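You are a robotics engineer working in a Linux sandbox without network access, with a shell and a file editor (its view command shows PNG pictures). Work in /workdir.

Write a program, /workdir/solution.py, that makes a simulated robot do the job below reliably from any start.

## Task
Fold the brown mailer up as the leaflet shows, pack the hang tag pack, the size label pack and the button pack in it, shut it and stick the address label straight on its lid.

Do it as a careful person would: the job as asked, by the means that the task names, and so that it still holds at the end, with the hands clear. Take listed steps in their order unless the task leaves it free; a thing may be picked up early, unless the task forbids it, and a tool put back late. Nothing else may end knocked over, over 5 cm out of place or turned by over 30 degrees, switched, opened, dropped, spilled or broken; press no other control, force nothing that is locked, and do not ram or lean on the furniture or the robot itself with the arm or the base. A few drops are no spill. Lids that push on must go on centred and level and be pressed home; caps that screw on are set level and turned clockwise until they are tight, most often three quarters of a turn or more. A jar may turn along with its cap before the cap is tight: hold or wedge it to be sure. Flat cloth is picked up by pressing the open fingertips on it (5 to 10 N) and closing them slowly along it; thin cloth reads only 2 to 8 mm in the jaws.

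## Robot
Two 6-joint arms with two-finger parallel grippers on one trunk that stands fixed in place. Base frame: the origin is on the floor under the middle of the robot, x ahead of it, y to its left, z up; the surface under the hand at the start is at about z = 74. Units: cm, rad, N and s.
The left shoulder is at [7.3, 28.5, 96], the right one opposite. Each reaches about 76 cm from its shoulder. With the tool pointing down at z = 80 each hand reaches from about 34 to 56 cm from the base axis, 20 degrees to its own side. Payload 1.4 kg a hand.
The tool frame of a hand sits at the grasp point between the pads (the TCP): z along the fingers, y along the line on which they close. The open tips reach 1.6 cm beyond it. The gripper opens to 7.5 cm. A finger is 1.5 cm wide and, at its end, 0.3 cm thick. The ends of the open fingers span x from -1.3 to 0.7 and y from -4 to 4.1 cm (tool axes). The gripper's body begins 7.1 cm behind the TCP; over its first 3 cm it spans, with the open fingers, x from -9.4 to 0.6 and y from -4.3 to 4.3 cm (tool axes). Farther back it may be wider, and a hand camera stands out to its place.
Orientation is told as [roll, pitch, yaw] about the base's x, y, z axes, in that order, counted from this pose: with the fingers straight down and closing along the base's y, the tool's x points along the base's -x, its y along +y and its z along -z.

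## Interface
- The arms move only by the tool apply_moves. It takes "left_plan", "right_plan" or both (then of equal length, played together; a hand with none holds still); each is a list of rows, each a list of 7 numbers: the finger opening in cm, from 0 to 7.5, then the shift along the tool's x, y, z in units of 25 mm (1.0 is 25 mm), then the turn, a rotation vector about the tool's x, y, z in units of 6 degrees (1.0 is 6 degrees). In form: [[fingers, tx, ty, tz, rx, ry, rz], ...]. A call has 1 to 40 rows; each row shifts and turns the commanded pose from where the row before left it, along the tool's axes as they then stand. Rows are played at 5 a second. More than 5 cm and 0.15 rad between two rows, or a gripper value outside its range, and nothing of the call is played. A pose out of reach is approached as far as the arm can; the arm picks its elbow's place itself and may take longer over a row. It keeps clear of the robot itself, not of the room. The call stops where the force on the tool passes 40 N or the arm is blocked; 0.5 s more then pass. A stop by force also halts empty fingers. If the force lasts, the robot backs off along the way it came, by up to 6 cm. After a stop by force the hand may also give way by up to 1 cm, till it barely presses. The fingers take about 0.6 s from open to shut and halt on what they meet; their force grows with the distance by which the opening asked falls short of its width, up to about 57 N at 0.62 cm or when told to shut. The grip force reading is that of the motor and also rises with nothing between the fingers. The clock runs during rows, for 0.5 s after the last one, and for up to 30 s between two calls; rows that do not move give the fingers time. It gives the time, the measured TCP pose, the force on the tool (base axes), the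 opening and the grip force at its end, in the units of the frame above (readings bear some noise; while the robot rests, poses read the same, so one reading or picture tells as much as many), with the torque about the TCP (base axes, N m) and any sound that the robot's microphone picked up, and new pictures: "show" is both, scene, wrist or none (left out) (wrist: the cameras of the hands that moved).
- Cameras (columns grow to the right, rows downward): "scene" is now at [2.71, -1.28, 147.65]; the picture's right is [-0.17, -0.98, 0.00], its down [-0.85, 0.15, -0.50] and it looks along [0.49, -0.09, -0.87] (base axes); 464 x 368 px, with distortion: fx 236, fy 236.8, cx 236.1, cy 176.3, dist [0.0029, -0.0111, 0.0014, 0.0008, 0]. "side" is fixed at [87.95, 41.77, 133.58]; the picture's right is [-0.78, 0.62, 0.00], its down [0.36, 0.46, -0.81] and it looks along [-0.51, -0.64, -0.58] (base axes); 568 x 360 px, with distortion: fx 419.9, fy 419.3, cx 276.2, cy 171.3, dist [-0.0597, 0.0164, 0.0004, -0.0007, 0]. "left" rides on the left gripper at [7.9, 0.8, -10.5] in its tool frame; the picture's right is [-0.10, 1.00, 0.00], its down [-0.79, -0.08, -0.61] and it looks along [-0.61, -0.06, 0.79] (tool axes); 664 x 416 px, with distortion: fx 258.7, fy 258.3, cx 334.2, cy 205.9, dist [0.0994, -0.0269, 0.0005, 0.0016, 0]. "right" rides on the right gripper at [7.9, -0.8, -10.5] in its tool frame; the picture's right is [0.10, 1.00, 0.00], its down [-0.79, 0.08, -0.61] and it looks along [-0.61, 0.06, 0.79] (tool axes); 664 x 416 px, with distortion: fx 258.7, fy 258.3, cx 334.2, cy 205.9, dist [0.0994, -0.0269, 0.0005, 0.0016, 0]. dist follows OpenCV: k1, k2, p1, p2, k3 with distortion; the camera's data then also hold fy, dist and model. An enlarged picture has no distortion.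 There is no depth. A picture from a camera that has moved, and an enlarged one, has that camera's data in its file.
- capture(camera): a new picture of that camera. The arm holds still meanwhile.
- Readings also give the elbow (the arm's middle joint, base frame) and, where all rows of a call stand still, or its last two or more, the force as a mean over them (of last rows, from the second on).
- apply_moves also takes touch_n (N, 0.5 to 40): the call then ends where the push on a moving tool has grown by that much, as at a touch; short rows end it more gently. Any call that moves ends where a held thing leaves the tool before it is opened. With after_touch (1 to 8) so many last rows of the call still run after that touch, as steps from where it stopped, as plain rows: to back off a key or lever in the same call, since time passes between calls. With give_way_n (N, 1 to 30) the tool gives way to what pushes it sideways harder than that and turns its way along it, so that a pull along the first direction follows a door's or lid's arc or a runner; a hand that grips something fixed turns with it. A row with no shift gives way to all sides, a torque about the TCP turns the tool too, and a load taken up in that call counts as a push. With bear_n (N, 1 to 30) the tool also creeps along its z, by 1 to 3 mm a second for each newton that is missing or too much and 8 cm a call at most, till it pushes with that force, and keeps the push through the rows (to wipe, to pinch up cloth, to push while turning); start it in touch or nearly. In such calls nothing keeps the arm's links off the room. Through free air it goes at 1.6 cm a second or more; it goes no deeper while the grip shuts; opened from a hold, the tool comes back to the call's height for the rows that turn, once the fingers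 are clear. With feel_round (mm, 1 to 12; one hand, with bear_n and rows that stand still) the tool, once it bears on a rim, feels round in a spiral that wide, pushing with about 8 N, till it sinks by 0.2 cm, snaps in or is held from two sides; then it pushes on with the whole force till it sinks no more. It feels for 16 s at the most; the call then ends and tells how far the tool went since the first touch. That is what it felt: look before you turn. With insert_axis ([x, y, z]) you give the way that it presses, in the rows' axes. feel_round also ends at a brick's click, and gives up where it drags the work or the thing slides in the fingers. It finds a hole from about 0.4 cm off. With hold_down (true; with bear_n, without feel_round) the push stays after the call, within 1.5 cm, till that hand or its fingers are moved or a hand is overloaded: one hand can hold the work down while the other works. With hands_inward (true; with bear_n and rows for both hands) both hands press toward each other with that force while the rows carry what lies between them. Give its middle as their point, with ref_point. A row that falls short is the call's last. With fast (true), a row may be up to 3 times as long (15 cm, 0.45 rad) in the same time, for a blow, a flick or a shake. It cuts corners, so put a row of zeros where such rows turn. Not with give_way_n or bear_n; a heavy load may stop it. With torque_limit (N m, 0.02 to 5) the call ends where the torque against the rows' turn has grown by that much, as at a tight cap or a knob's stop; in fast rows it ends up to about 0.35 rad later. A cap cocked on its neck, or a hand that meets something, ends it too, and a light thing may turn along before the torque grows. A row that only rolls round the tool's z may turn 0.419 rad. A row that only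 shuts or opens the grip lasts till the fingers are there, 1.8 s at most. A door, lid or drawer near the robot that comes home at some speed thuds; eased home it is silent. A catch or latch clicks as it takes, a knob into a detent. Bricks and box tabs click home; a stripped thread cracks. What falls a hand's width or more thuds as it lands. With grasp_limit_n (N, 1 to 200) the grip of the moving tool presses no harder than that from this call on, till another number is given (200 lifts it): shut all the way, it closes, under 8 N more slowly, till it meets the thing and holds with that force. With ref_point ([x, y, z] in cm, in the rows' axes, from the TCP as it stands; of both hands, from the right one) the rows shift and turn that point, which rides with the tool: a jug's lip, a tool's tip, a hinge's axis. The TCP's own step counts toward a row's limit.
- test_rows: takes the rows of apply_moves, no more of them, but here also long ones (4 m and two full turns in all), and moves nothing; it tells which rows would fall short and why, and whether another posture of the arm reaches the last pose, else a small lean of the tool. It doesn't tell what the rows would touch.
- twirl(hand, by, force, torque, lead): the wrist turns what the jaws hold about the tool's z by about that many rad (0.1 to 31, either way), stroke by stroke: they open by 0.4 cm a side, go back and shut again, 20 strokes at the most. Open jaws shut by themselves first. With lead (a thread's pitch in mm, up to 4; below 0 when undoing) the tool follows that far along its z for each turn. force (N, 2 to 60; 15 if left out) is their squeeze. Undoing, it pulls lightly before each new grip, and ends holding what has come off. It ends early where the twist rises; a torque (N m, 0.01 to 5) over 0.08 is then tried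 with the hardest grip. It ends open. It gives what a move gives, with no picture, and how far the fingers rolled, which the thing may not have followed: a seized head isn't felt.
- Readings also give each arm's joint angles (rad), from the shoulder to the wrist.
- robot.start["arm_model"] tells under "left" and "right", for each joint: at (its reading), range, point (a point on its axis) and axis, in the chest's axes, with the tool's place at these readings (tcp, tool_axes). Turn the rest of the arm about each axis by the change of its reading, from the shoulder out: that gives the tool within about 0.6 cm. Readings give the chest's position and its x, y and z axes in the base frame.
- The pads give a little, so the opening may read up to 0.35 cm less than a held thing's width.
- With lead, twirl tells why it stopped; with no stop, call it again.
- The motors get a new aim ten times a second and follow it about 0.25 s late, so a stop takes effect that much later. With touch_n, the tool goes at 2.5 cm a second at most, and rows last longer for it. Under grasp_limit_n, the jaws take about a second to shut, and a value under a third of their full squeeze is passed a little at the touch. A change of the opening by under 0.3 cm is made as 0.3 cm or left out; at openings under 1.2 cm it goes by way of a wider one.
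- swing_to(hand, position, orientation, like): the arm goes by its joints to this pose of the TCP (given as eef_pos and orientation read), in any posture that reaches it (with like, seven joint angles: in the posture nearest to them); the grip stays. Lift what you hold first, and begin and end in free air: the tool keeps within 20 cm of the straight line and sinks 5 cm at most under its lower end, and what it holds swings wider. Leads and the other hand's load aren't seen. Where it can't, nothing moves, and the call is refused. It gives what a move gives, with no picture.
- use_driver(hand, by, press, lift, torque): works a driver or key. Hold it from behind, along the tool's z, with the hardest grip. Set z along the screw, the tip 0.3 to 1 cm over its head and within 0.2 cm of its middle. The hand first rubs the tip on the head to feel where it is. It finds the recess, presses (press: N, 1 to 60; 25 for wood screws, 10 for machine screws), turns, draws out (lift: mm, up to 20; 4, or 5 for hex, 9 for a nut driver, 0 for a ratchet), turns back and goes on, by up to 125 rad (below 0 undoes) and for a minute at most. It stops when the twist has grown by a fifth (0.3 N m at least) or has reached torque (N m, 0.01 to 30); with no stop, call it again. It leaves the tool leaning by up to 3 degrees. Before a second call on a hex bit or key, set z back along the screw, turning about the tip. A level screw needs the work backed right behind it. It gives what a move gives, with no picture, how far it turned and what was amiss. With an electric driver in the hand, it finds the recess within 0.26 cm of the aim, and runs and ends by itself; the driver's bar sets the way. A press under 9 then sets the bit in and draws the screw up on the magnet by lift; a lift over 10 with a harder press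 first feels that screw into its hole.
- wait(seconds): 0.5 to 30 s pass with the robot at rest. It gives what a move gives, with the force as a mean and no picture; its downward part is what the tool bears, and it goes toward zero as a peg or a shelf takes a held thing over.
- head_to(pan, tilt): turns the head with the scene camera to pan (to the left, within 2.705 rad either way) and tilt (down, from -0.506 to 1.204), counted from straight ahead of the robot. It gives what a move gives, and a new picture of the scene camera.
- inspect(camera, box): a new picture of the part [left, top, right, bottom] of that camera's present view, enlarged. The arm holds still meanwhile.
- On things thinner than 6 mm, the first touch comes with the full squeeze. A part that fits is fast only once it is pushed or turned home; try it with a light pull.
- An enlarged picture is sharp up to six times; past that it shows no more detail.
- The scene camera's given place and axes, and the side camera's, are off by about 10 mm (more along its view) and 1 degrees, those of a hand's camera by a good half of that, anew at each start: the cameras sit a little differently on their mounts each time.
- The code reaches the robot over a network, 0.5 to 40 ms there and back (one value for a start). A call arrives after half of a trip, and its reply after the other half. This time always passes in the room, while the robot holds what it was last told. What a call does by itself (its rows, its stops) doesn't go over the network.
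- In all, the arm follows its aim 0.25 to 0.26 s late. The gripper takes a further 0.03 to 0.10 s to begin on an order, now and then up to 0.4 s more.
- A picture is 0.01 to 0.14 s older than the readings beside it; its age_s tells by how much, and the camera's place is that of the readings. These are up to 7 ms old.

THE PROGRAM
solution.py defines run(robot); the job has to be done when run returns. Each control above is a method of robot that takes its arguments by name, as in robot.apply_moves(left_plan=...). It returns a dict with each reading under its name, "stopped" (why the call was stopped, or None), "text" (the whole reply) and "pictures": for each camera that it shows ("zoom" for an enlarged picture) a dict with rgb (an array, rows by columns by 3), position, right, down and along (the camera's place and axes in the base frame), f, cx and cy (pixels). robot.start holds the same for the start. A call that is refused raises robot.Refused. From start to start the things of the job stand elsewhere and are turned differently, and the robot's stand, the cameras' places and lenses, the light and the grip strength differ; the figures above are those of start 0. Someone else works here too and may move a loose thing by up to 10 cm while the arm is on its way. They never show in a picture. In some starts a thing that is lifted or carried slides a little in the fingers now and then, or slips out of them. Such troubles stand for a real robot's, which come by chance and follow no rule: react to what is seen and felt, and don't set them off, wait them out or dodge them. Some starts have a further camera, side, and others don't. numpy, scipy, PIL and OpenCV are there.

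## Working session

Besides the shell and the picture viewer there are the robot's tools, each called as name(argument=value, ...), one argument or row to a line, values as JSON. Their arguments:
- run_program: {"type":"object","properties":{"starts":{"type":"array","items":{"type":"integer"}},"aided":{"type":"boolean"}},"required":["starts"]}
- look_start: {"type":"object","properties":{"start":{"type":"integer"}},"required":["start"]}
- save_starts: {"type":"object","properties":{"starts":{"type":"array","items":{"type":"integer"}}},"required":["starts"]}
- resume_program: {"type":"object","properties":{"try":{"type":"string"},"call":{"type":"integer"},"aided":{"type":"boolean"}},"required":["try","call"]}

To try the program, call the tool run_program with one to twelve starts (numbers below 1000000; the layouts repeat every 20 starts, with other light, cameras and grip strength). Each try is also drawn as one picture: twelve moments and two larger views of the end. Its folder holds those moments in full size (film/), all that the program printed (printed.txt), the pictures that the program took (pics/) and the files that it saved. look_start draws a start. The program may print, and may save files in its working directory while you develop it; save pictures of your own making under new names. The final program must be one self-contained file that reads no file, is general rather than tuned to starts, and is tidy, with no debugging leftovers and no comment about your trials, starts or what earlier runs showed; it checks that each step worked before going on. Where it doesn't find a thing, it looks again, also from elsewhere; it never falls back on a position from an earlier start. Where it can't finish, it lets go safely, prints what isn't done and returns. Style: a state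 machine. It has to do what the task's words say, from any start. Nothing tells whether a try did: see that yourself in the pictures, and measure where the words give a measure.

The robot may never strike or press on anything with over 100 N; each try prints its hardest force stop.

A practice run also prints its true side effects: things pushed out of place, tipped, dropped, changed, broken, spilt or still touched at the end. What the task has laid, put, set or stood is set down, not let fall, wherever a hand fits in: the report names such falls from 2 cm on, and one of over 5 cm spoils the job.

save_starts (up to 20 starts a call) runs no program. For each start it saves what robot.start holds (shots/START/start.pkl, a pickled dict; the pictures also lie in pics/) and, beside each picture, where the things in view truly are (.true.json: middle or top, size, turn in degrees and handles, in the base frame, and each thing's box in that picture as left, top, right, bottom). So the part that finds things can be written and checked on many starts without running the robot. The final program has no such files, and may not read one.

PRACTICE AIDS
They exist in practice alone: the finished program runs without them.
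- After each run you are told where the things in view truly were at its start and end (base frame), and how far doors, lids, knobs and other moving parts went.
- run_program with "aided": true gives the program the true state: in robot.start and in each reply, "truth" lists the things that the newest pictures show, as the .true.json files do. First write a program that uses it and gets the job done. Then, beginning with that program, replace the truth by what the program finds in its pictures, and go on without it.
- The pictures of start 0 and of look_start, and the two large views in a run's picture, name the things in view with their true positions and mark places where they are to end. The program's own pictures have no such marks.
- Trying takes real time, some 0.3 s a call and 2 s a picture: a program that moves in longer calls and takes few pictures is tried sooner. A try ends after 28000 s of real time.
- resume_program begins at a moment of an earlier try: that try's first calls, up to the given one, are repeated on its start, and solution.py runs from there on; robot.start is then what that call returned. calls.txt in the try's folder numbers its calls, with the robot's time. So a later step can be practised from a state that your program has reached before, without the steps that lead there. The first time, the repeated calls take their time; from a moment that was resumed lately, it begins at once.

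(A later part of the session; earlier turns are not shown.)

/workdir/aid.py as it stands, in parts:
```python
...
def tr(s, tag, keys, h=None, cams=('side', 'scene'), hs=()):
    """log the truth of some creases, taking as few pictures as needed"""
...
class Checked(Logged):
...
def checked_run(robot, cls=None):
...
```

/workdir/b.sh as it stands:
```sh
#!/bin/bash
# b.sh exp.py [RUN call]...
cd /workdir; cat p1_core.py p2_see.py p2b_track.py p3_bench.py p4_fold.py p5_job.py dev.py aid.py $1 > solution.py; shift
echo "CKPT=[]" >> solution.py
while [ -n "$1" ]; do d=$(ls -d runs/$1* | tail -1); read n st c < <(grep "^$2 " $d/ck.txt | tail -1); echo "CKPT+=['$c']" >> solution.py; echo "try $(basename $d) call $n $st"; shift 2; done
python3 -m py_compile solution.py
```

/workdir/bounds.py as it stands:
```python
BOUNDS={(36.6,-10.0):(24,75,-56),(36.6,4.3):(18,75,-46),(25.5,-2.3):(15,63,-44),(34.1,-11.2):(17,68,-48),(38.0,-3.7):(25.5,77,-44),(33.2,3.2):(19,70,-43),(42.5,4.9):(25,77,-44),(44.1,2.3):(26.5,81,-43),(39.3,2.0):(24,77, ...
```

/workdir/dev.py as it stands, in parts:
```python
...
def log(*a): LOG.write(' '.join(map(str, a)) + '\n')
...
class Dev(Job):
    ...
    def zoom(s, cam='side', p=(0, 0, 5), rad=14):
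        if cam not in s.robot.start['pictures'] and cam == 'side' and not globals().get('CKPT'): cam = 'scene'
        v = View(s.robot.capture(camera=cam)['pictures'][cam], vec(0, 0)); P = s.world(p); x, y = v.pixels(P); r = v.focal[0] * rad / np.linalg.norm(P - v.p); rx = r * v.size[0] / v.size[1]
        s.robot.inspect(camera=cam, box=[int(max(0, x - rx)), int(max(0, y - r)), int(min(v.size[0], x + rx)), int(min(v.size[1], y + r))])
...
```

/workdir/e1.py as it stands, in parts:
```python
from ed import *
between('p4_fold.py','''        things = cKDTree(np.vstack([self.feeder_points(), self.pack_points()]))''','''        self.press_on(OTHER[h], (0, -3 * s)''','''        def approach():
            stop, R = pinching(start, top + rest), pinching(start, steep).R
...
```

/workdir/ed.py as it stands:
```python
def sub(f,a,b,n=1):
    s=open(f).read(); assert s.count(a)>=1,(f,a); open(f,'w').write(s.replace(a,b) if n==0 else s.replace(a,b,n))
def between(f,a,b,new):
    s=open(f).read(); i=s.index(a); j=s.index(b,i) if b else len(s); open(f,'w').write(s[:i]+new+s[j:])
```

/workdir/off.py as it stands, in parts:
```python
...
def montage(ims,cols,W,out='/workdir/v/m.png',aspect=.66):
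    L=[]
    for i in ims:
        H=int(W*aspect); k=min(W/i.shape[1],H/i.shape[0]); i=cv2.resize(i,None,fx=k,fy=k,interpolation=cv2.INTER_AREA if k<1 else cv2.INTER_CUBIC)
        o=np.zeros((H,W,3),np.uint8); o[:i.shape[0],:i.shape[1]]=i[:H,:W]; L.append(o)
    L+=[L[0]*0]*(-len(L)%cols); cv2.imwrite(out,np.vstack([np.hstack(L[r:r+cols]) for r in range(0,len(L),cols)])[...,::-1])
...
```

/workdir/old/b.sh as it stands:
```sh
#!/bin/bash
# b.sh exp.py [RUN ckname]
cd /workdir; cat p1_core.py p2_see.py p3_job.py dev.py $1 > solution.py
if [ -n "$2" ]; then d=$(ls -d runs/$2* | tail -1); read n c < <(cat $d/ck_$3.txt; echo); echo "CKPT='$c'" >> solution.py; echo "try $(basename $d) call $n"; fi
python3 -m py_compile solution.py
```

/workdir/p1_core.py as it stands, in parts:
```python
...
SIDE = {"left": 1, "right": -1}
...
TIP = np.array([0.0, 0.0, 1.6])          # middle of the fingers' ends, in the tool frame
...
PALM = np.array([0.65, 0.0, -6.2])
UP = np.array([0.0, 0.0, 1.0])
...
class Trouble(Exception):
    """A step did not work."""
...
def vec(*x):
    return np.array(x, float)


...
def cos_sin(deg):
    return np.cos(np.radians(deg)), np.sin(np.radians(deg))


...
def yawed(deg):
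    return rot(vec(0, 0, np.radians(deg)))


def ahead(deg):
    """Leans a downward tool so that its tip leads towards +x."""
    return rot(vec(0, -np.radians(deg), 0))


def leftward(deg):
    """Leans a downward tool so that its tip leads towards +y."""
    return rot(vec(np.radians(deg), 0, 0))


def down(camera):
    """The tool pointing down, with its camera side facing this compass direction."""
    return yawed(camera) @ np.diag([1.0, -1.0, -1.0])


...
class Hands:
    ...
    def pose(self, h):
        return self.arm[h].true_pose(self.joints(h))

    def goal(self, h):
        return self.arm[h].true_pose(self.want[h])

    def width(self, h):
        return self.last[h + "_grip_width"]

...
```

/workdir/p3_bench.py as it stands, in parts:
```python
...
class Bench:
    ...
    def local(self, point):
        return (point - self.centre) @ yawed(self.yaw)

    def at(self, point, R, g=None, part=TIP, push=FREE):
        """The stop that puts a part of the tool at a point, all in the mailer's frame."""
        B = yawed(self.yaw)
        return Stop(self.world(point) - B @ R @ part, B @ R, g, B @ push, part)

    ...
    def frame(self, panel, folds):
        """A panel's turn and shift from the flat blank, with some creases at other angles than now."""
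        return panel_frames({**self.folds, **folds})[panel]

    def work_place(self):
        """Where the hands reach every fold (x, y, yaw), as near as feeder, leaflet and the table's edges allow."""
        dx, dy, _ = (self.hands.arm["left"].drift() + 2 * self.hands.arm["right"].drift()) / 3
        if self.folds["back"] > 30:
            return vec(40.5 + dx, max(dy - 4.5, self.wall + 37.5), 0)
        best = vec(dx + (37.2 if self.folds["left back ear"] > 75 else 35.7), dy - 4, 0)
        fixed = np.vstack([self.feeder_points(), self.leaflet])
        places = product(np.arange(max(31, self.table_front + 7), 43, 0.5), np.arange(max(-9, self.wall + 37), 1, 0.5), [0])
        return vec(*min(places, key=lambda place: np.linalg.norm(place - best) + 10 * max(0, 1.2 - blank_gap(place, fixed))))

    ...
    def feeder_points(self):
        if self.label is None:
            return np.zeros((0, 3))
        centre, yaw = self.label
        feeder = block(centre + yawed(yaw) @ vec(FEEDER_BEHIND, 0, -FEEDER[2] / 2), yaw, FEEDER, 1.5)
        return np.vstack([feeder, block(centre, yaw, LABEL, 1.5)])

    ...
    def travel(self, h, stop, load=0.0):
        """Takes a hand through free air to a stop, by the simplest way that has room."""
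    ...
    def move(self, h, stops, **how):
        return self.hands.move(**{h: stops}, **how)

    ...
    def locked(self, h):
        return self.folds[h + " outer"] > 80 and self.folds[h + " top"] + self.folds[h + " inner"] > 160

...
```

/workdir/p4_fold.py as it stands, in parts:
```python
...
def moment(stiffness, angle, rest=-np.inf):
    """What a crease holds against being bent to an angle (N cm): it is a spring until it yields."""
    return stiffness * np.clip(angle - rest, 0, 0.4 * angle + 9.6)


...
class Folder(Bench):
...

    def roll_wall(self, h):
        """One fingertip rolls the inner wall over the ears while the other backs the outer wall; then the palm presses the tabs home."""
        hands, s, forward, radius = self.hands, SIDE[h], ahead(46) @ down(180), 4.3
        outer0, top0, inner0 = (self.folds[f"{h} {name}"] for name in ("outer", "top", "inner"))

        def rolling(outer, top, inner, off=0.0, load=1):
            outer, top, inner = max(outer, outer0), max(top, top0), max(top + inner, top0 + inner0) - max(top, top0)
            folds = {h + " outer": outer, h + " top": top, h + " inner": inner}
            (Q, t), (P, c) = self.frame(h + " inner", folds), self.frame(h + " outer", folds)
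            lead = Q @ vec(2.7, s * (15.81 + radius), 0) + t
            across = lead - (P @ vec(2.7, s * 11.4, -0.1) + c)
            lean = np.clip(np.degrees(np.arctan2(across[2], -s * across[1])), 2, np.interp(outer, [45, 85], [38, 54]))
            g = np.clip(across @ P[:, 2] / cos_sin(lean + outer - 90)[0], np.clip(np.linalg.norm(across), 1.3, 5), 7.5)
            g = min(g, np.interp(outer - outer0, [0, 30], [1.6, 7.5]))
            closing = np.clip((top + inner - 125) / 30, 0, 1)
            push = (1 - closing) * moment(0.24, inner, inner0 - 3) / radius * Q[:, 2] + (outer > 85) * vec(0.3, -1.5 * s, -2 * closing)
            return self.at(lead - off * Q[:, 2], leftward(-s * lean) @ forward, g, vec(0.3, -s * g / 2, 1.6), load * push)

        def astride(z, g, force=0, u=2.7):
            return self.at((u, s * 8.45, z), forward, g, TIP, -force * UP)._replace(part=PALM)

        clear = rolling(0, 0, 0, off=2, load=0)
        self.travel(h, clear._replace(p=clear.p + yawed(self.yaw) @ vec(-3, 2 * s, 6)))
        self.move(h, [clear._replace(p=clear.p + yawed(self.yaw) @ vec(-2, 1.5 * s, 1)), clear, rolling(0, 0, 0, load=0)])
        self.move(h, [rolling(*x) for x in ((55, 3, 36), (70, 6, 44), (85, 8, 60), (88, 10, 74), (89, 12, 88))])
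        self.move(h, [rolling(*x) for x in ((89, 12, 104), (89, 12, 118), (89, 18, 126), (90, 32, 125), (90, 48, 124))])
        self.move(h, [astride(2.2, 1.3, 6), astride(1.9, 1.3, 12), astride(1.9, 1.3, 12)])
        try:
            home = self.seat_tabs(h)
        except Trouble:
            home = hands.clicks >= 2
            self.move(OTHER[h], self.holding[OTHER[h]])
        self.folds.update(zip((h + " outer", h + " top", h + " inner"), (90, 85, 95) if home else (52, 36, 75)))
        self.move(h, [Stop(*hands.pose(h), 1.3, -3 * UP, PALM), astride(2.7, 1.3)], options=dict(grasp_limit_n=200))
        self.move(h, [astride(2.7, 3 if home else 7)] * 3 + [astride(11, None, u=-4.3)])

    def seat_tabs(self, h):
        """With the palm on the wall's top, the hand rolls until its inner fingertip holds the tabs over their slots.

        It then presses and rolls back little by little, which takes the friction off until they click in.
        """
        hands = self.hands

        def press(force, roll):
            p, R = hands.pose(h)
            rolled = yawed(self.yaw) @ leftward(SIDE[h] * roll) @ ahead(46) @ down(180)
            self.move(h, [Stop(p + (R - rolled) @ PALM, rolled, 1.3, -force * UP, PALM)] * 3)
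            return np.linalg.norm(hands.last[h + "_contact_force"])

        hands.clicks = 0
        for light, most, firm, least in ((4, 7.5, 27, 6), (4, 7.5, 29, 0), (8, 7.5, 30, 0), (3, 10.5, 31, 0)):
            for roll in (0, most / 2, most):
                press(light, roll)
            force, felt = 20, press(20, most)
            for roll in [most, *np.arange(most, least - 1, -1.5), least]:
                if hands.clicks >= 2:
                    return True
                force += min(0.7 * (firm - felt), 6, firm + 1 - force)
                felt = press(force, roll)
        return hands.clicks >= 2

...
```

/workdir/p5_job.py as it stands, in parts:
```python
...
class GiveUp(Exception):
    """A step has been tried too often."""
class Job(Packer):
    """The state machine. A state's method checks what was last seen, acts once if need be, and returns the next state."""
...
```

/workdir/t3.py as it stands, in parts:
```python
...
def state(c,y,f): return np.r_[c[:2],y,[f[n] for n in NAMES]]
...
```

```bash
cd /workdir; cut -c1-290 runs/131_start176/log.txt; python3 - <<'E'
from off import *
fs=sorted(glob.glob('runs/131_start176/pics/*zoom.png')); print(len(fs))
montage([cv2.imread(f)[...,::-1] for f in fs[:12]],4,400,aspect=.8)
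E
```

```text
RESUME 557 827.3 827.3
- 557 roll_wall right
  TR 563 roll_wall0 ro=38.0 rt=-0.6 ri=51.2 front=? lo=36.1 box [40.2 -5.1] -1 0 | r g=1.60 gf=0 tip=[  2.81 -15.6    8.47] f=[ 2.  1. -1.] read=[ 1. -1.  1.] | l g=0.22 gf=58 tip=[3.48 8.57 3.53] f=[-2.  1. -5.] read=[0. 1. 8.]
        goal tip [  2.91 -15.55   8.42] asked g 1.60
  TR 569 roll_wall ro=52.0 rt=2.6 ri=76.8 front=? lo=36.1 box [40.2 -5.1] -1 0 | r g=5.04 gf=0 tip=[  3.11 -11.15   9.04] f=[ 1.  1. -1.] read=[ 1. -1. -1.] | l g=0.22 gf=58 tip=[3.48 8.58 3.53] f=[-2.  1. -5.] read=[-0.  2.  7.]
        goal tip [  2.91 -10.96   8.82] asked g 5.00
  TR 575 roll_wall0 ro=57.6 rt=-7.6 ri=93.1 front=? lo=29.2 box [41.8 -3.9] 3 1 | r g=6.44 gf=32 tip=[ 5.59 -8.18  7.97] f=[  8.  11. -14.] read=[ -8. -10.  12.] | l g=0.22 gf=58 tip=[4.19 9.89 3.65] f=[-4. -0. -5.] read=[1. 5. 7.]
        goal tip [ 2.91 -6.97  4.82] asked g 6.00
  TR 581 roll_wall ro=47.2 rt=-3.6 ri=117.1 front=? lo=13.5 box [41.9 -3.8] 2 3 | r g=6.41 gf=55 tip=[ 5.7  -8.69  6.34] f=[  4.   6. -12.] read=[-1. -7.  7.] | l g=0.22 gf=58 tip=[4.43 9.89 3.8 ] f=[-4. -0. -5.] read=[3. 4. 5.]
        goal tip [ 2.91 -7.34  3.82] asked g 4.16
  TR 587 roll_wall0 ro=65.7 rt=-3.7 ri=118.8 front=? lo=3.8 box [42.  -3.7] 1 4 | r g=6.38 gf=56 tip=[ 5.63 -6.88  6.37] f=[  3.   2. -11.] read=[-4. -5. 10.] | l g=0.22 gf=58 tip=[4.57 9.92 3.87] f=[-5. -0. -4.] read=[3. 4. 4.]
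        goal tip [ 2.91 -8.34  2.86] asked g 1.50
  TR 593 roll_wall0 ro=68.0 rt=? ri=118.8 front=? lo=16.6 box [42.1 -3.6] 0 2 | r g=6.38 gf=56 tip=[ 5.25 -6.82  5.79] f=[ 10.   2. -24.] read=[-9. -4. 24.] | l g=0.22 gf=58 tip=[4.76 9.91 3.92] f=[-6. -0. -4.] read=[5. 3. 3.]
        goal tip [ 2.7  -8.45  1.9 ] asked g 1.30
  TR 599 press0 ro=69.5 rt=? ri=118.7 front=? lo=7.2 box [42.1 -3.6] 1 3 | r g=6.38 gf=55 tip=[ 5.64 -6.71  6.27] f=[ 1.  1. -8.] read=[-2. -3.  8.] | l g=0.22 gf=58 tip=[4.69 9.91 3.86] f=[-6. -0. -4.] read=[4. 3. 4.]
        goal tip [ 4.59 -7.17  4.83] asked g 1.30
  TR 606 press2 ro=72.9 rt=? ri=117.3 front=? lo=1.6 box [41.6 -4. ] 1 4 | r g=6.38 gf=56 tip=[ 5.24 -6.55  6.32] f=[ 1. -2. -4.] read=[-2. -2.  5.] | l g=0.22 gf=58 tip=[4.28 9.69 3.51] f=[-5.  1. -3.] read=[4. 2. 4.]
        goal tip [ 5.43 -7.28  6.2 ] asked g 1.30
  TR 613 press4 ro=73.7 rt=-2.5 ri=116.9 front=? lo=5.0 box [41.6 -3.9] 0 1 | r g=6.38 gf=55 tip=[ 4.43 -6.49  5.27] f=[  2.  -3. -20.] read=[-6. -2. 23.] | l g=0.22 gf=58 tip=[4.39 9.67 3.51] f=[-6.  1. -2.] read=[4. 4. 4.]
        goal tip [ 4.93 -6.84  5.91] asked g 1.30
  TR 621 press7 ro=73.9 rt=? ri=117.0 front=? lo=13.6 box [41.6 -3.9] 0 0 | r g=6.38 gf=56 tip=[ 4.09 -6.61  4.86] f=[  4.  -1. -25.] read=[-5. -1. 28.] | l g=0.22 gf=58 tip=[4.42 9.66 3.51] f=[-6.  1. -2.] read=[4. 3. 4.]
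        goal tip [ 3.94 -6.62  4.7 ] asked g 1.30
  TR 629 press10 ro=72.5 rt=? ri=117.3 front=? lo=12.0 box [41.4 -4. ] -1 3 | r g=6.38 gf=56 tip=[ 4.83 -6.78  6.26] f=[-0. -1. -3.] read=[-1. -2.  3.] | l g=0.22 gf=58 tip=[4.35 9.47 3.5 ] f=[-6.  1. -2.] read=[2. 3. 4.]
        goal tip [ 4.71 -7.19  6.11] asked g 1.30
  TR 637 press13 ro=74.1 rt=-3.0 ri=117.3 front=? lo=13.5 box [41.4 -4.1] -1 0 | r g=6.38 gf=55 tip=[ 3.85 -6.84  4.85] f=[  2.  -2. -24.] read=[-7. -1. 27.] | l g=0.22 gf=58 tip=[4.32 9.45 3.48] f=[-7.  1. -2.] read=[2. 3. 5.]
        goal tip [ 4.14 -6.79  5.28] asked g 1.30
   seat right None calls 45
PRINT Gave up exp. Not done: locking the side walls; packing the packs; folding the lid's wings; shutting the lid; sticking the label on; pressing the label down
label in box frame [12.23 32.52  7.5 ] 17.0 0
END SIDE_WALLS 640 859.0
12
```

View /workdir/v/m.png

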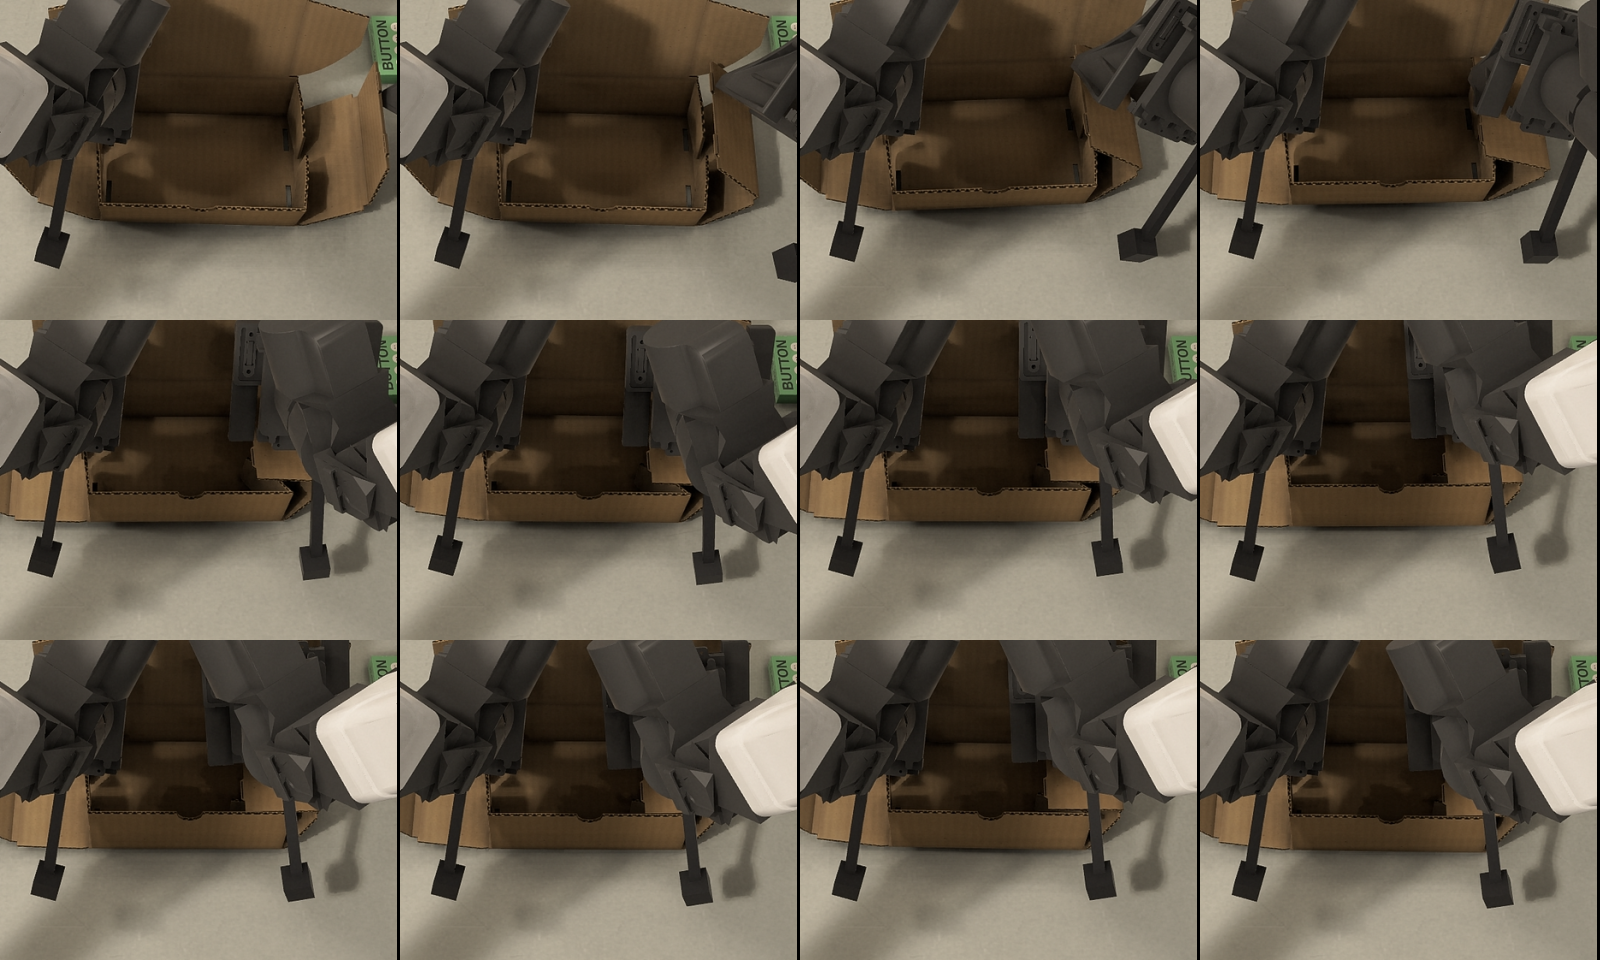

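```bash
cd /workdir; cat clr.py; cat clr2.py; cat dry.py; cat ed.py
```

```text
from off import *
import sys
def labels():
    out={}
    for n in range(20):
        for f in glob.glob(f'shots/{n}/pics/*.true.json')+glob.glob(f'shots/{n}/*.true.json'):
            T=json.load(open(f)); T=T if isinstance(T,list) else T.get('things',T)
            for t in T:
                if t['name']=='address label': out[n]=(vec(*t['centre']),wrap(t['yaw']+90))
    return out
L=labels()
if __name__=='__main__':
    for n,(c,y) in sorted(L.items()):
        P=block(c+yawed(y)@vec(FEEDER_BEHIND,0,-3.75),y,FEEDER); P=P[P[:,2]>80]; k=P[np.argsort(P[:,0]*.4+P[:,1])[:2]]
        print(n,c[:2],y,'corners',k[:,:2].round(1).tolist())
from clr import *
import copy
# record all postures of each step of a finished run, then test them against each layout's feeder
run=sys.argv[1]
C=[(int(l.split()[0]),l.split()[1]) for l in open(f'runs/{run}/ck.txt')]
def record(call,step):
    s=job_at(run,call); rec=[]; play=s.hands.play
    def spy(tracks,*a,**k):
        who=sys._getframe(1).f_code.co_name
        if who!='swing':
            for h,t in tracks.items(): rec.extend((h,q,g) for q,_,g in t[1:])
        return play(tracks,*a,**k)
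    s.hands.play=spy; c,y=s.centre.copy(),s.yaw; wp=s.work_place(); step(s)
    out={}
    for h in SIDE:
        S=[s.hands.arm[h].spheres(q,g) for hh,q,g in rec if hh==h]
        if S: out[h]=((np.vstack([a for a,_ in S])-c)@yawed(y),np.hstack([b for _,b in S]))
    return out,c,y,wp,s
log=open(f'runs/{run}/log.txt').read().split('\n')
steps=[]
for l in log:
    m=re.match(r'- (\d+) (crease_inner_wall|fold_back_ear|fold_front_ear|crease_outer_wall|hold_back_up|roll_wall|crease_wings|flatten_wings|crease_tuck|shut_lid|set_front)( \w+)?$',l)
    if m and (m[2],m[3]) not in [x[1:] for x in steps]: steps.append((int(m[1]),m[2],m[3]))
for n,f,a in steps:
    out,c,y,wp,s=record(n,lambda s:getattr(s,f)(*([a.strip()] if a else [])))
    row=[]
    if 'left' in out:
        P,r=out['left']; W=P@yawed(y).T+c
        for k,lab in sorted(L.items()):
            s.label=lab; row.append((cKDTree(s.feeder_points()).query(W)[0]-r).min())
    low=[(k,round(float(v),1)) for k,v in enumerate(row) if v<2]
    right=out.get('right'); 
    print(n,f,a,c[:2].round(1),round(y),'wp',wp[:2].round(1),'feeder',low,'| v min right %.1f'%(right[0][:,1]-right[1]).min() if right else '')
print()
for n,f,a in steps:
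    if (f,a) not in (('crease_outer_wall',' left'),('roll_wall',' left'),('crease_inner_wall',' left'),('fold_front_ear',' right'),('crease_tuck',None)): continue
    out,c,y,wp,s=record(n,lambda s:getattr(s,f)(*([a.strip()] if a else [])))
    P,r=out['left']; rr=np.sqrt(np.clip((r+.5)**2-np.clip(P[:,2]-7.5,0,None)**2,0,None)); k=rr>0
    print(f,a,'max v at u:',[(u,round(float((P[:,1]+np.sqrt(np.clip(rr**2-(P[:,0]-u)**2,0,None)))[k&(abs(P[:,0]-u)<rr)].max(initial=0)),1)) for u in range(-6,16,2)])
from off import *
from bounds import BOUNDS
import traceback
class Fake:
    class Refused(Exception): pass
    def __init__(s,n): s.start=start(n); s.n=0; s.rows=0; s.held=None
    def reply(s):
        H=s.job.hands; r=dict(s.start); r.update(text='click click',stopped=None)
        for h in SIDE:
            p,R=H.arm[h].chain(H.want[h])[:2]
            r[h+'_eef_pos']=p; r[h+'_orientation']=Rotation.from_matrix(R@down(180).T).as_euler('xyz'); r[h+'_joint angles']=np.insert(H.want[h],2,0); r[h+'_grip_width']=max(H.opening[h],s.held or 0)
        s.n+=1; return r
    def apply_moves(s,**k): s.rows+=len(k.get('left_plan') or k['right_plan']); return s.reply()
    def swing_to(s,**k): return s.reply()
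class Dry(Job):
    def __init__(s,n):
        r=Fake(n%20); r.job=s; Job.__init__(s,r); T={}; seed=n; n%=20
        for f in glob.glob(f'shots/{n}/pics/*.true.json'): T.update({t['name']:t for t in json.load(open(f))['things']})
        t=T['brown mailer']; s.centre=vec(*t['centre'][:2],74); s.yaw=t['yaw']+90
        s.packs={k:(vec(*T[k]['centre']),T[k]['yaw']) for k in PACKS}; s.label=vec(*T['address label']['centre']),T['address label']['yaw']+90
        f,l,w=BOUNDS[tuple(t['centre'][:2])]; s.table_front,s.wall,s.leaflet=f,w,np.linspace((l,-25,0),(l,25,0),40); s.state=State.PLACE; s.notes=[]
        if seed>=20:
            rg=np.random.default_rng(seed); s.packs={}
            for k in PACKS:
                while True:
                    c=vec(rg.uniform(max(22,f+5),min(l-4,70)),rg.uniform(w+6.5,-13),74.8); y=rg.uniform(-180,180)
                    if blank_gap(vec(*s.centre[:2],s.yaw),block(c,y,PACKS[k].size,1.5))>1.5 and all(np.linalg.norm(c-o[0])>10.5 for o in s.packs.values()): break
                s.packs[k]=c,y
            s.first=dict(s.packs)
        sol=s.hands.solve
        def solve(h,p,R,seed):
            q,miss=s.hands.arm[h].solve(p,R,seed)
            if miss>0.15: s.note(f'miss {h} {miss:.1f}',1)
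            return sol(h,p,R,seed)
        s.hands.solve=solve
        play=s.hands.play
        def pl(tracks,*a):
            for h,t in tracks.items():
                pr=min(s.hands.arm[h].platform_room(a_[0]+a_[1]) for a_ in t)
                if pr<2: s.note(f'PLAT {h} {pr:.1f}',1)
                j=max(np.abs(b[0]-a_[0]).max() for a_,b in zip(t,t[1:]))
                if j>0.6 and sys._getframe(1).f_code.co_name=='move': s.note(f'jump {h} {j:.1f}',1)
            return play(tracks,*a)
        s.hands.play=pl
        sw=s.hands.swing
        def swing(h,route,g):
            st=s.hands.want[h]; legs=[np.linspace(a,b,12)[1:] for a,b in zip([st]+route,route)]
            c=s.clearance(h,np.vstack(legs),g,s.obstacles()).min(); c0=s.clearance(h,[st],g,s.obstacles()).min(); c1=s.clearance(h,route[-1:],g,s.obstacles()).min()
            if c<0.3: s.note(f'tight {h} {c:.1f} (start {c0:.1f} end {c1:.1f})',1)
            return sw(h,route,g)
        s.hands.swing=swing
    def note(s,t,k=0):
        names=[f.name for f in traceback.extract_stack() if f.filename[:2] in('p4','p5') and f.name not in('run',)]
        t='/'.join(names[1:3] or names)+' '+t
        if not s.notes or s.notes[-1][:len(t)-4]!=t[:-4]: s.notes.append(t)
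    def look(s,*c):
        for h in SIDE: s.travel(h,LOOKOUT[h])
    def find_packs(s,n): s.park()
    def find_label(s): s.park()
    def hand_view(s,h): pass
    def overview(s): pass
    def close_up(s,*a): pass
    def check_held(s,n): pass
    def in_box(s,*a): return True
    def label_on_lid(s,v): return 0,0
    def slide_blank(s,way): s.note(f'slide {way[0]} -> {way[-1]}'); Job.slide_blank(s,way)
    def shift_pack(s,n,way): r=Job.shift_pack(s,n,way); s.note(f'shift {n[:4]} {r} {s.packs[n][0][:2].round()}'); return r
    def draw_pack_in(s,n):
        r=Job.draw_pack_in(s,n); c,y=s.packs[n]
        if r: d=(s.hands.goal('right')[0]+s.hands.goal('right')[1]@TIP-c)*(1,1,0); s.packs[n]=c+7*unit(d),y; s.note('drawn')
        return r
    def recover(s): raise GiveUp('trouble')
import off
off.print=lambda *a: 'label lies' in str(a) or print(*a)
off.fit_pack=lambda v,n,c,y:(c,y); off.fit_label=lambda v,c,y:(c,y); off.fit_hanging_label=lambda *a:(0,0)
for n in map(int,sys.argv[1:]):
    t=time.process_time(); j=Dry(n); j.run(); print('==',n,j.state.name,j.centre,'calls',j.robot.n,'rows',j.robot.rows,'cpu %.0f'%(time.process_time()-t))
    if j.state.name!='DONE': print(getattr(j,'first',''),j.packs,j.wall,j.table_front)
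    print('    ','; '.join(k.replace('moved_to_place ','') for k in Counter(j.notes) if not any(w in k for w in ('crease_outer_wall/press_on tight','do_outer_walls tight','hold_back_up tight','do_side_walls tight','do_lid tight','slide ['))))
def sub(f,a,b,n=1):
    s=open(f).read(); assert s.count(a)>=1,(f,a); open(f,'w').write(s.replace(a,b) if n==0 else s.replace(a,b,n))
def between(f,a,b,new):
    s=open(f).read(); i=s.index(a); j=s.index(b,i) if b else len(s); open(f,'w').write(s[:i]+new+s[j:])
```

```bash
cd /workdir; cp p*.py old/; python3 - <<'E'
from ed import *
between('p4_fold.py','    def roll_wall(self, h):','        try:\n            home','''    def roll_wall(self, h):
        """One fingertip rolls the inner wall over the ears while the other backs the outer wall; then the palm presses the tabs home.

        As the outer wall rises the fingertip keeps sliding towards the inner wall's free edge, so that its friction helps.
        """
        hands, s, forward = self.hands, SIDE[h], ahead(46) @ down(180)
        outer0, top0 = self.folds[h + " outer"], self.folds[h + " top"]
        rest = top0 + self.folds[h + " inner"]

        def rolling(outer, top, bend, g=None, radius=4.3, off=0.0, load=1):
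            top, bend = max(top, top0), max(bend, np.interp(outer, [outer0, 85], [rest, rest + 20]))
            folds = {h + " outer": outer, h + " top": top, h + " inner": bend - top}
            (Q, t), (P, c) = self.frame(h + " inner", folds), self.frame(h + " outer", folds)
            lead = Q @ vec(2.7, s * (15.81 + radius), 0) + t
            across = lead - (P @ vec(2.7, s * 11.4, -0.1) + c)
            lean = np.clip(np.degrees(np.arctan2(across[2], -s * across[1])), 2, np.interp(outer, [45, 85], [38, 54]))
            g = g or np.clip(across @ P[:, 2] / cos_sin(lean + outer - 90)[0], np.clip(np.linalg.norm(across), 1.3, 5), 7.5)
            closing = np.clip((bend - 125) / 30, 0, 1)
            push = (1 - closing) * moment(0.24, bend - top, rest - top0 - 3) / radius * Q[:, 2] + (outer > 85) * vec(0.3, -1.5 * s, -2 * closing)
            return self.at(lead - off * Q[:, 2], leftward(-s * lean) @ forward, g, vec(0.3, -s * g / 2, 1.6), load * push)

        def raising(share, **how):
            outer, top, bend, radius = (a + share * (b - a) for a, b in ((outer0, 85), (0, 8), (rest, 68), (3.2, 4.3)))
            return rolling(outer, top, bend, min(7.5, 1.6 + 8 * share), radius, **how)

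        def astride(z, g, force=0, u=2.7):
            return self.at((u, s * 8.45, z), forward, g, TIP, -force * UP)._replace(part=PALM)

        clear, hands.clicks = raising(0, off=2, load=0), 0
        self.travel(h, clear._replace(p=clear.p + yawed(self.yaw) @ vec(-3, 2 * s, 7)))
        self.move(h, [clear._replace(p=clear.p + yawed(self.yaw) @ vec(-2, 1.5 * s, 2)), clear, raising(0, load=0)])
        self.move(h, [raising(share) for share in np.linspace(0.1, 1, 10)] + [rolling(88, 10, 84, 7.5), rolling(89, 12, 100)])
        if np.linalg.norm(hands.pose(h)[0] - hands.goal(h)[0]) > 2.2:
            raise Trouble(f"the {h} wall does not go over the ears")
        self.move(h, [rolling(*x) for x in ((89, 12, 116), (89, 12, 130), (89, 18, 144), (90, 32, 157), (90, 48, 172))])
        if hands.width(h) > 3.5:
            raise Trouble(f"the {h} wall does not fold between the fingers")
        self.move(h, [astride(2.2, 1.3, 6), astride(1.9, 1.3, 12), astride(1.9, 1.3, 12)])
''')
sub('p4_fold.py','''        hands.clicks = 0
        for light, most, firm, least in ((4, 7.5, 27, 6), (4, 7.5, 29, 0), (8, 7.5, 30, 0), (3, 10.5, 31, 0)):
            for roll in (0, most / 2, most):''','''        for light, most, firm, least in ((4, 7.5, 27, 6), (4, 7.5, 29, 0), (8, 7.5, 30, 0), (3, 10.5, 31, 0)):
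            if hands.clicks >= 2:
                break
            for roll in (0, most / 2, most):''')
sub('p4_fold.py','''                if hands.clicks >= 2:
                    return True
                force''','''                if hands.clicks >= 2:
                    break
                force''')
sub('p3_bench.py','''        return self.folds[h + " outer"] > 80 and self.folds[h + " top"] + self.folds[h + " inner"] > 160''','''        """Whether a side wall is finished; nothing but its tabs keeps it upright."""
        return self.folds[h + " outer"] > 80''')
E
python3 clr2.py 130_start179 | grep -E "roll_wall"; cp p4_fold.py /tmp/new4.py; cp old/p4_fold.py p4_fold.py; python3 clr2.py 130_start179 | grep -E "roll_wall"; cp /tmp/new4.py p4_fold.py
```

```text
466 roll_wall  right [38.3 -2.8] -4 wp [39.4 -3. ] feeder [] | v min right -33.7
508 roll_wall  left [38.5 -2.8] -5 wp [39.4 -3. ] feeder [(3, 0.3)] 
roll_wall  left max v at u: [(-6, 0.0), (-4, 18.8), (-2, 23.3), (0, 22.5), (2, 21.6), (4, 21.0), (6, 0.0), (8, 0.0), (10, 0.0), (12, 0.0), (14, 0.0)]
466 roll_wall  right [38.3 -2.8] -4 wp [39.4 -3. ] feeder [] | v min right -33.9
508 roll_wall  left [38.5 -2.8] -5 wp [39.4 -3. ] feeder [(3, 0.6)] 
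roll_wall  left max v at u: [(-6, 0.0), (-4, 17.3), (-2, 18.1), (0, 19.8), (2, 21.5), (4, 0.0), (6, 0.0), (8, 0.0), (10, 0.0), (12, 0.0), (14, 0.0)]
```

```bash
cd /workdir; python3 - <<'E'
from ed import *
sub('p3_bench.py','''            return vec(40.5 + dx, max(dy - 4.5, self.wall + 37.5), 0)
''','''            leftmost = min([dy - 4.5] + [y - 24 for x, y, _ in self.feeder_points() if x < 45 + dx])
            return vec(40.5 + dx, max(leftmost, self.wall + 37.5), 0)
''')
E
cat > x.py <<'E'
TESTROWS = 0
class X(Checked):
    def move(s, h, stops, **how):
        who = sys._getframe(1).f_code.co_name
        if who == 'roll_wall' and isinstance(stops, list) and len(stops) == 12:
            for k in (4, 3, 3): Job.move(s, h, stops[:k], **how); s.see(who, h); stops = stops[k:]
        r = Job.move(s, h, stops, **how)
        if who == 'press': FELT.append(f"{-stops[0].push[2]:.0f}/{np.linalg.norm(s.hands.last[h + '_contact_force']):.0f}")
        if who == 'roll_wall' and s.k < 4 or who == 'press' and len(FELT) in (3, 5, 8, 11, 13): s.see(who + str(s.k), h)
        s.k += who == 'roll_wall'
        return r
    k = 0
    def roll_wall(s, h): s.k = 0; Checked.roll_wall(s, h)
    def see(s, tag, h):
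        s.tr(tag, [h + ' outer', h + ' top', h + ' inner'], None, cams=('side', 'scene'), hs=(h,))
        c, Rc = s.hands.goal(h); log('        goal tip', s.local(c + Rc @ TIP).round(2), 'asked g %.2f' % s.hands.opening[h], 'lag %.1f' % np.linalg.norm(c - s.hands.pose(h)[0]))
    def do_packs(s): raise GiveUp('exp')
    def free_hands(s):
        if s.state.name != 'PACKS': Job.free_hands(s)
def run(robot): checked_run(robot, X)
E
./b.sh x.py 130_start176 557 130_start162 517 130_start161 565
```

```text
try 130_start176 call 557 SIDE_WALLS
try 130_start162 call 517 SIDE_WALLS
try 130_start161 call 565 SIDE_WALLS
```

resume_program(
  try="130_start176",
  call=557,
  aided=true,
)

```text
start 176: the program ran to its end; ended at 980 s after 139 calls; force stops 0; side effects: none; picture: runs/132_start176/film.png
truly, at the start (base frame, cm): brown mailer middle [38.9, 0.1, 74.1], turned -74.0 degrees; hang tag pack middle [60.8, -13.8, 74.8], turned -13.0 degrees; brown mailer inside top [39.3, 0.2, 74.3], turned -74.0 degrees; size label pack middle [53.7, -36.6, 74.8], turned -85.0 degrees; button pack middle [36.2, -25.5, 74.8], turned -64.0 degrees; address label middle [54.8, 28.9, 81.5], turned -74.0 degrees; brown mailer right front ear middle [33.7, -12.9, 74.1], turned to -0.0 degrees (shut 90.0, open 0.0); brown mailer right inner wall middle [44.3, -18.0, 74.1], turned to 0.0 degrees (shut 90.0, open 0.0); brown mailer right wall top middle [43.3, -14.7, 74.1], turned to 0.0 degrees (shut 90.0, open 0.0); brown mailer right outer wall middle [42.3, -11.4, 74.1], turned to -0.0 degrees (shut 90.0, open 0.0); brown mailer left front ear middle [27.5, 8.2, 74.1], turned to -0.0 degrees (shut 90.0, open 0.0); brown mailer left outer wall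 middle [35.5, 11.6, 74.1], turned to -0.0 degrees (shut 90.0, open 0.0); brown mailer front wall middle [30.5, -2.4, 74.1], turned to 0.0 degrees (shut 90.0, open 0.0); brown mailer left wall top middle [34.5, 15.0, 74.1], turned to 0.0 degrees (shut 90.0, open 0.0); brown mailer left inner wall middle [33.6, 18.2, 74.1], turned to 0.0 degrees (shut 90.0, open 0.0); brown mailer right back ear middle [50.4, -8.0, 74.1], turned to 0.0 degrees (shut 90.0, open 0.0)
truly, at the end (base frame, cm): brown mailer middle [40.7, -4.4, 74.1], turned -93.0 degrees; hang tag pack middle [30.6, -35.0, 74.8], turned 0.0 degrees; brown mailer inside top [41.1, -4.5, 74.3], turned -93.0 degrees; size label pack middle [53.7, -36.6, 74.8], turned -85.0 degrees; button pack middle [53.5, -24.1, 74.8], turned 0.0 degrees; address label middle [54.8, 28.9, 81.5], turned -74.0 degrees; brown mailer right lid wing middle [46.0, -14.8, 86.0], turned to 0.3 degrees (shut 90.0, open 0.0); brown mailer right wall top middle [40.2, -12.9, 80.5], turned to 76.3 degrees (shut 90.0, open 0.0); brown mailer left lid wing middle [47.2, 5.2, 86.0], turned to -0.7 degrees (shut 90.0, open 0.0); brown mailer left wall top middle [41.2, 4.1, 80.5], turned to 77.9 degrees (shut 90.0, open 0.0); brown mailer right outer wall middle [40.2, -13.3, 77.3], turned to 89.7 degrees (shut 90.0, open 0.0); brown mailer right inner wall middle [40.2, -12.6, 77.5], turned to 102.9 degrees (shut 90.0, open 0.0); brown mailer tuck flap middle [46.8, -4.8, 94.2], turned to -0.0 degrees (shut 90.0, open 0.0); brown mailer left outer wall middle [41.2, 4.4, 77.3], turned to 89.7 degrees (shut 90.0, open 0.0); brown mailer left inner wall middle [41.1, 3.7, 77.5], turned to 101.3 degrees (shut 90.0, open 0.0); brown mailer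 lid middle [46.6, -4.8, 85.9], turned to -0.5 degrees (shut 90.0, open 0.0)
truly, parts that move: brown mailer right front ear turns from 90 (shut) to 0 (open) degrees: -0 at the start, -0 to 154 on the way, 89.6 at the end; brown mailer right inner wall turns from 90 (shut) to 0 (open) degrees: 0 at the start, 0 to 132.9 on the way, 102.9 at the end; brown mailer right wall top turns from 90 (shut) to 0 (open) degrees: 0 at the start, -3.7 to 79.6 on the way, 76.3 at the end; brown mailer right outer wall turns from 90 (shut) to 0 (open) degrees: -0 at the start, -0 to 91.4 on the way, 89.7 at the end; brown mailer left front ear turns from 90 (shut) to 0 (open) degrees: -0 at the start, -0 to 90.1 on the way, 89.5 at the end; brown mailer left outer wall turns from 90 (shut) to 0 (open) degrees: -0 at the start, -0 to 90.4 on the way, 89.7 at the end; brown mailer front wall turns from 90 (shut) to 0 (open) degrees: 0 at the start, 0 to 89 on the way, 89 at the end; brown mailer left wall top turns from 90 (shut) to 0 (open) degrees: 0 at the start, 0 to 80.1 on the way, 77.9 at the end
```

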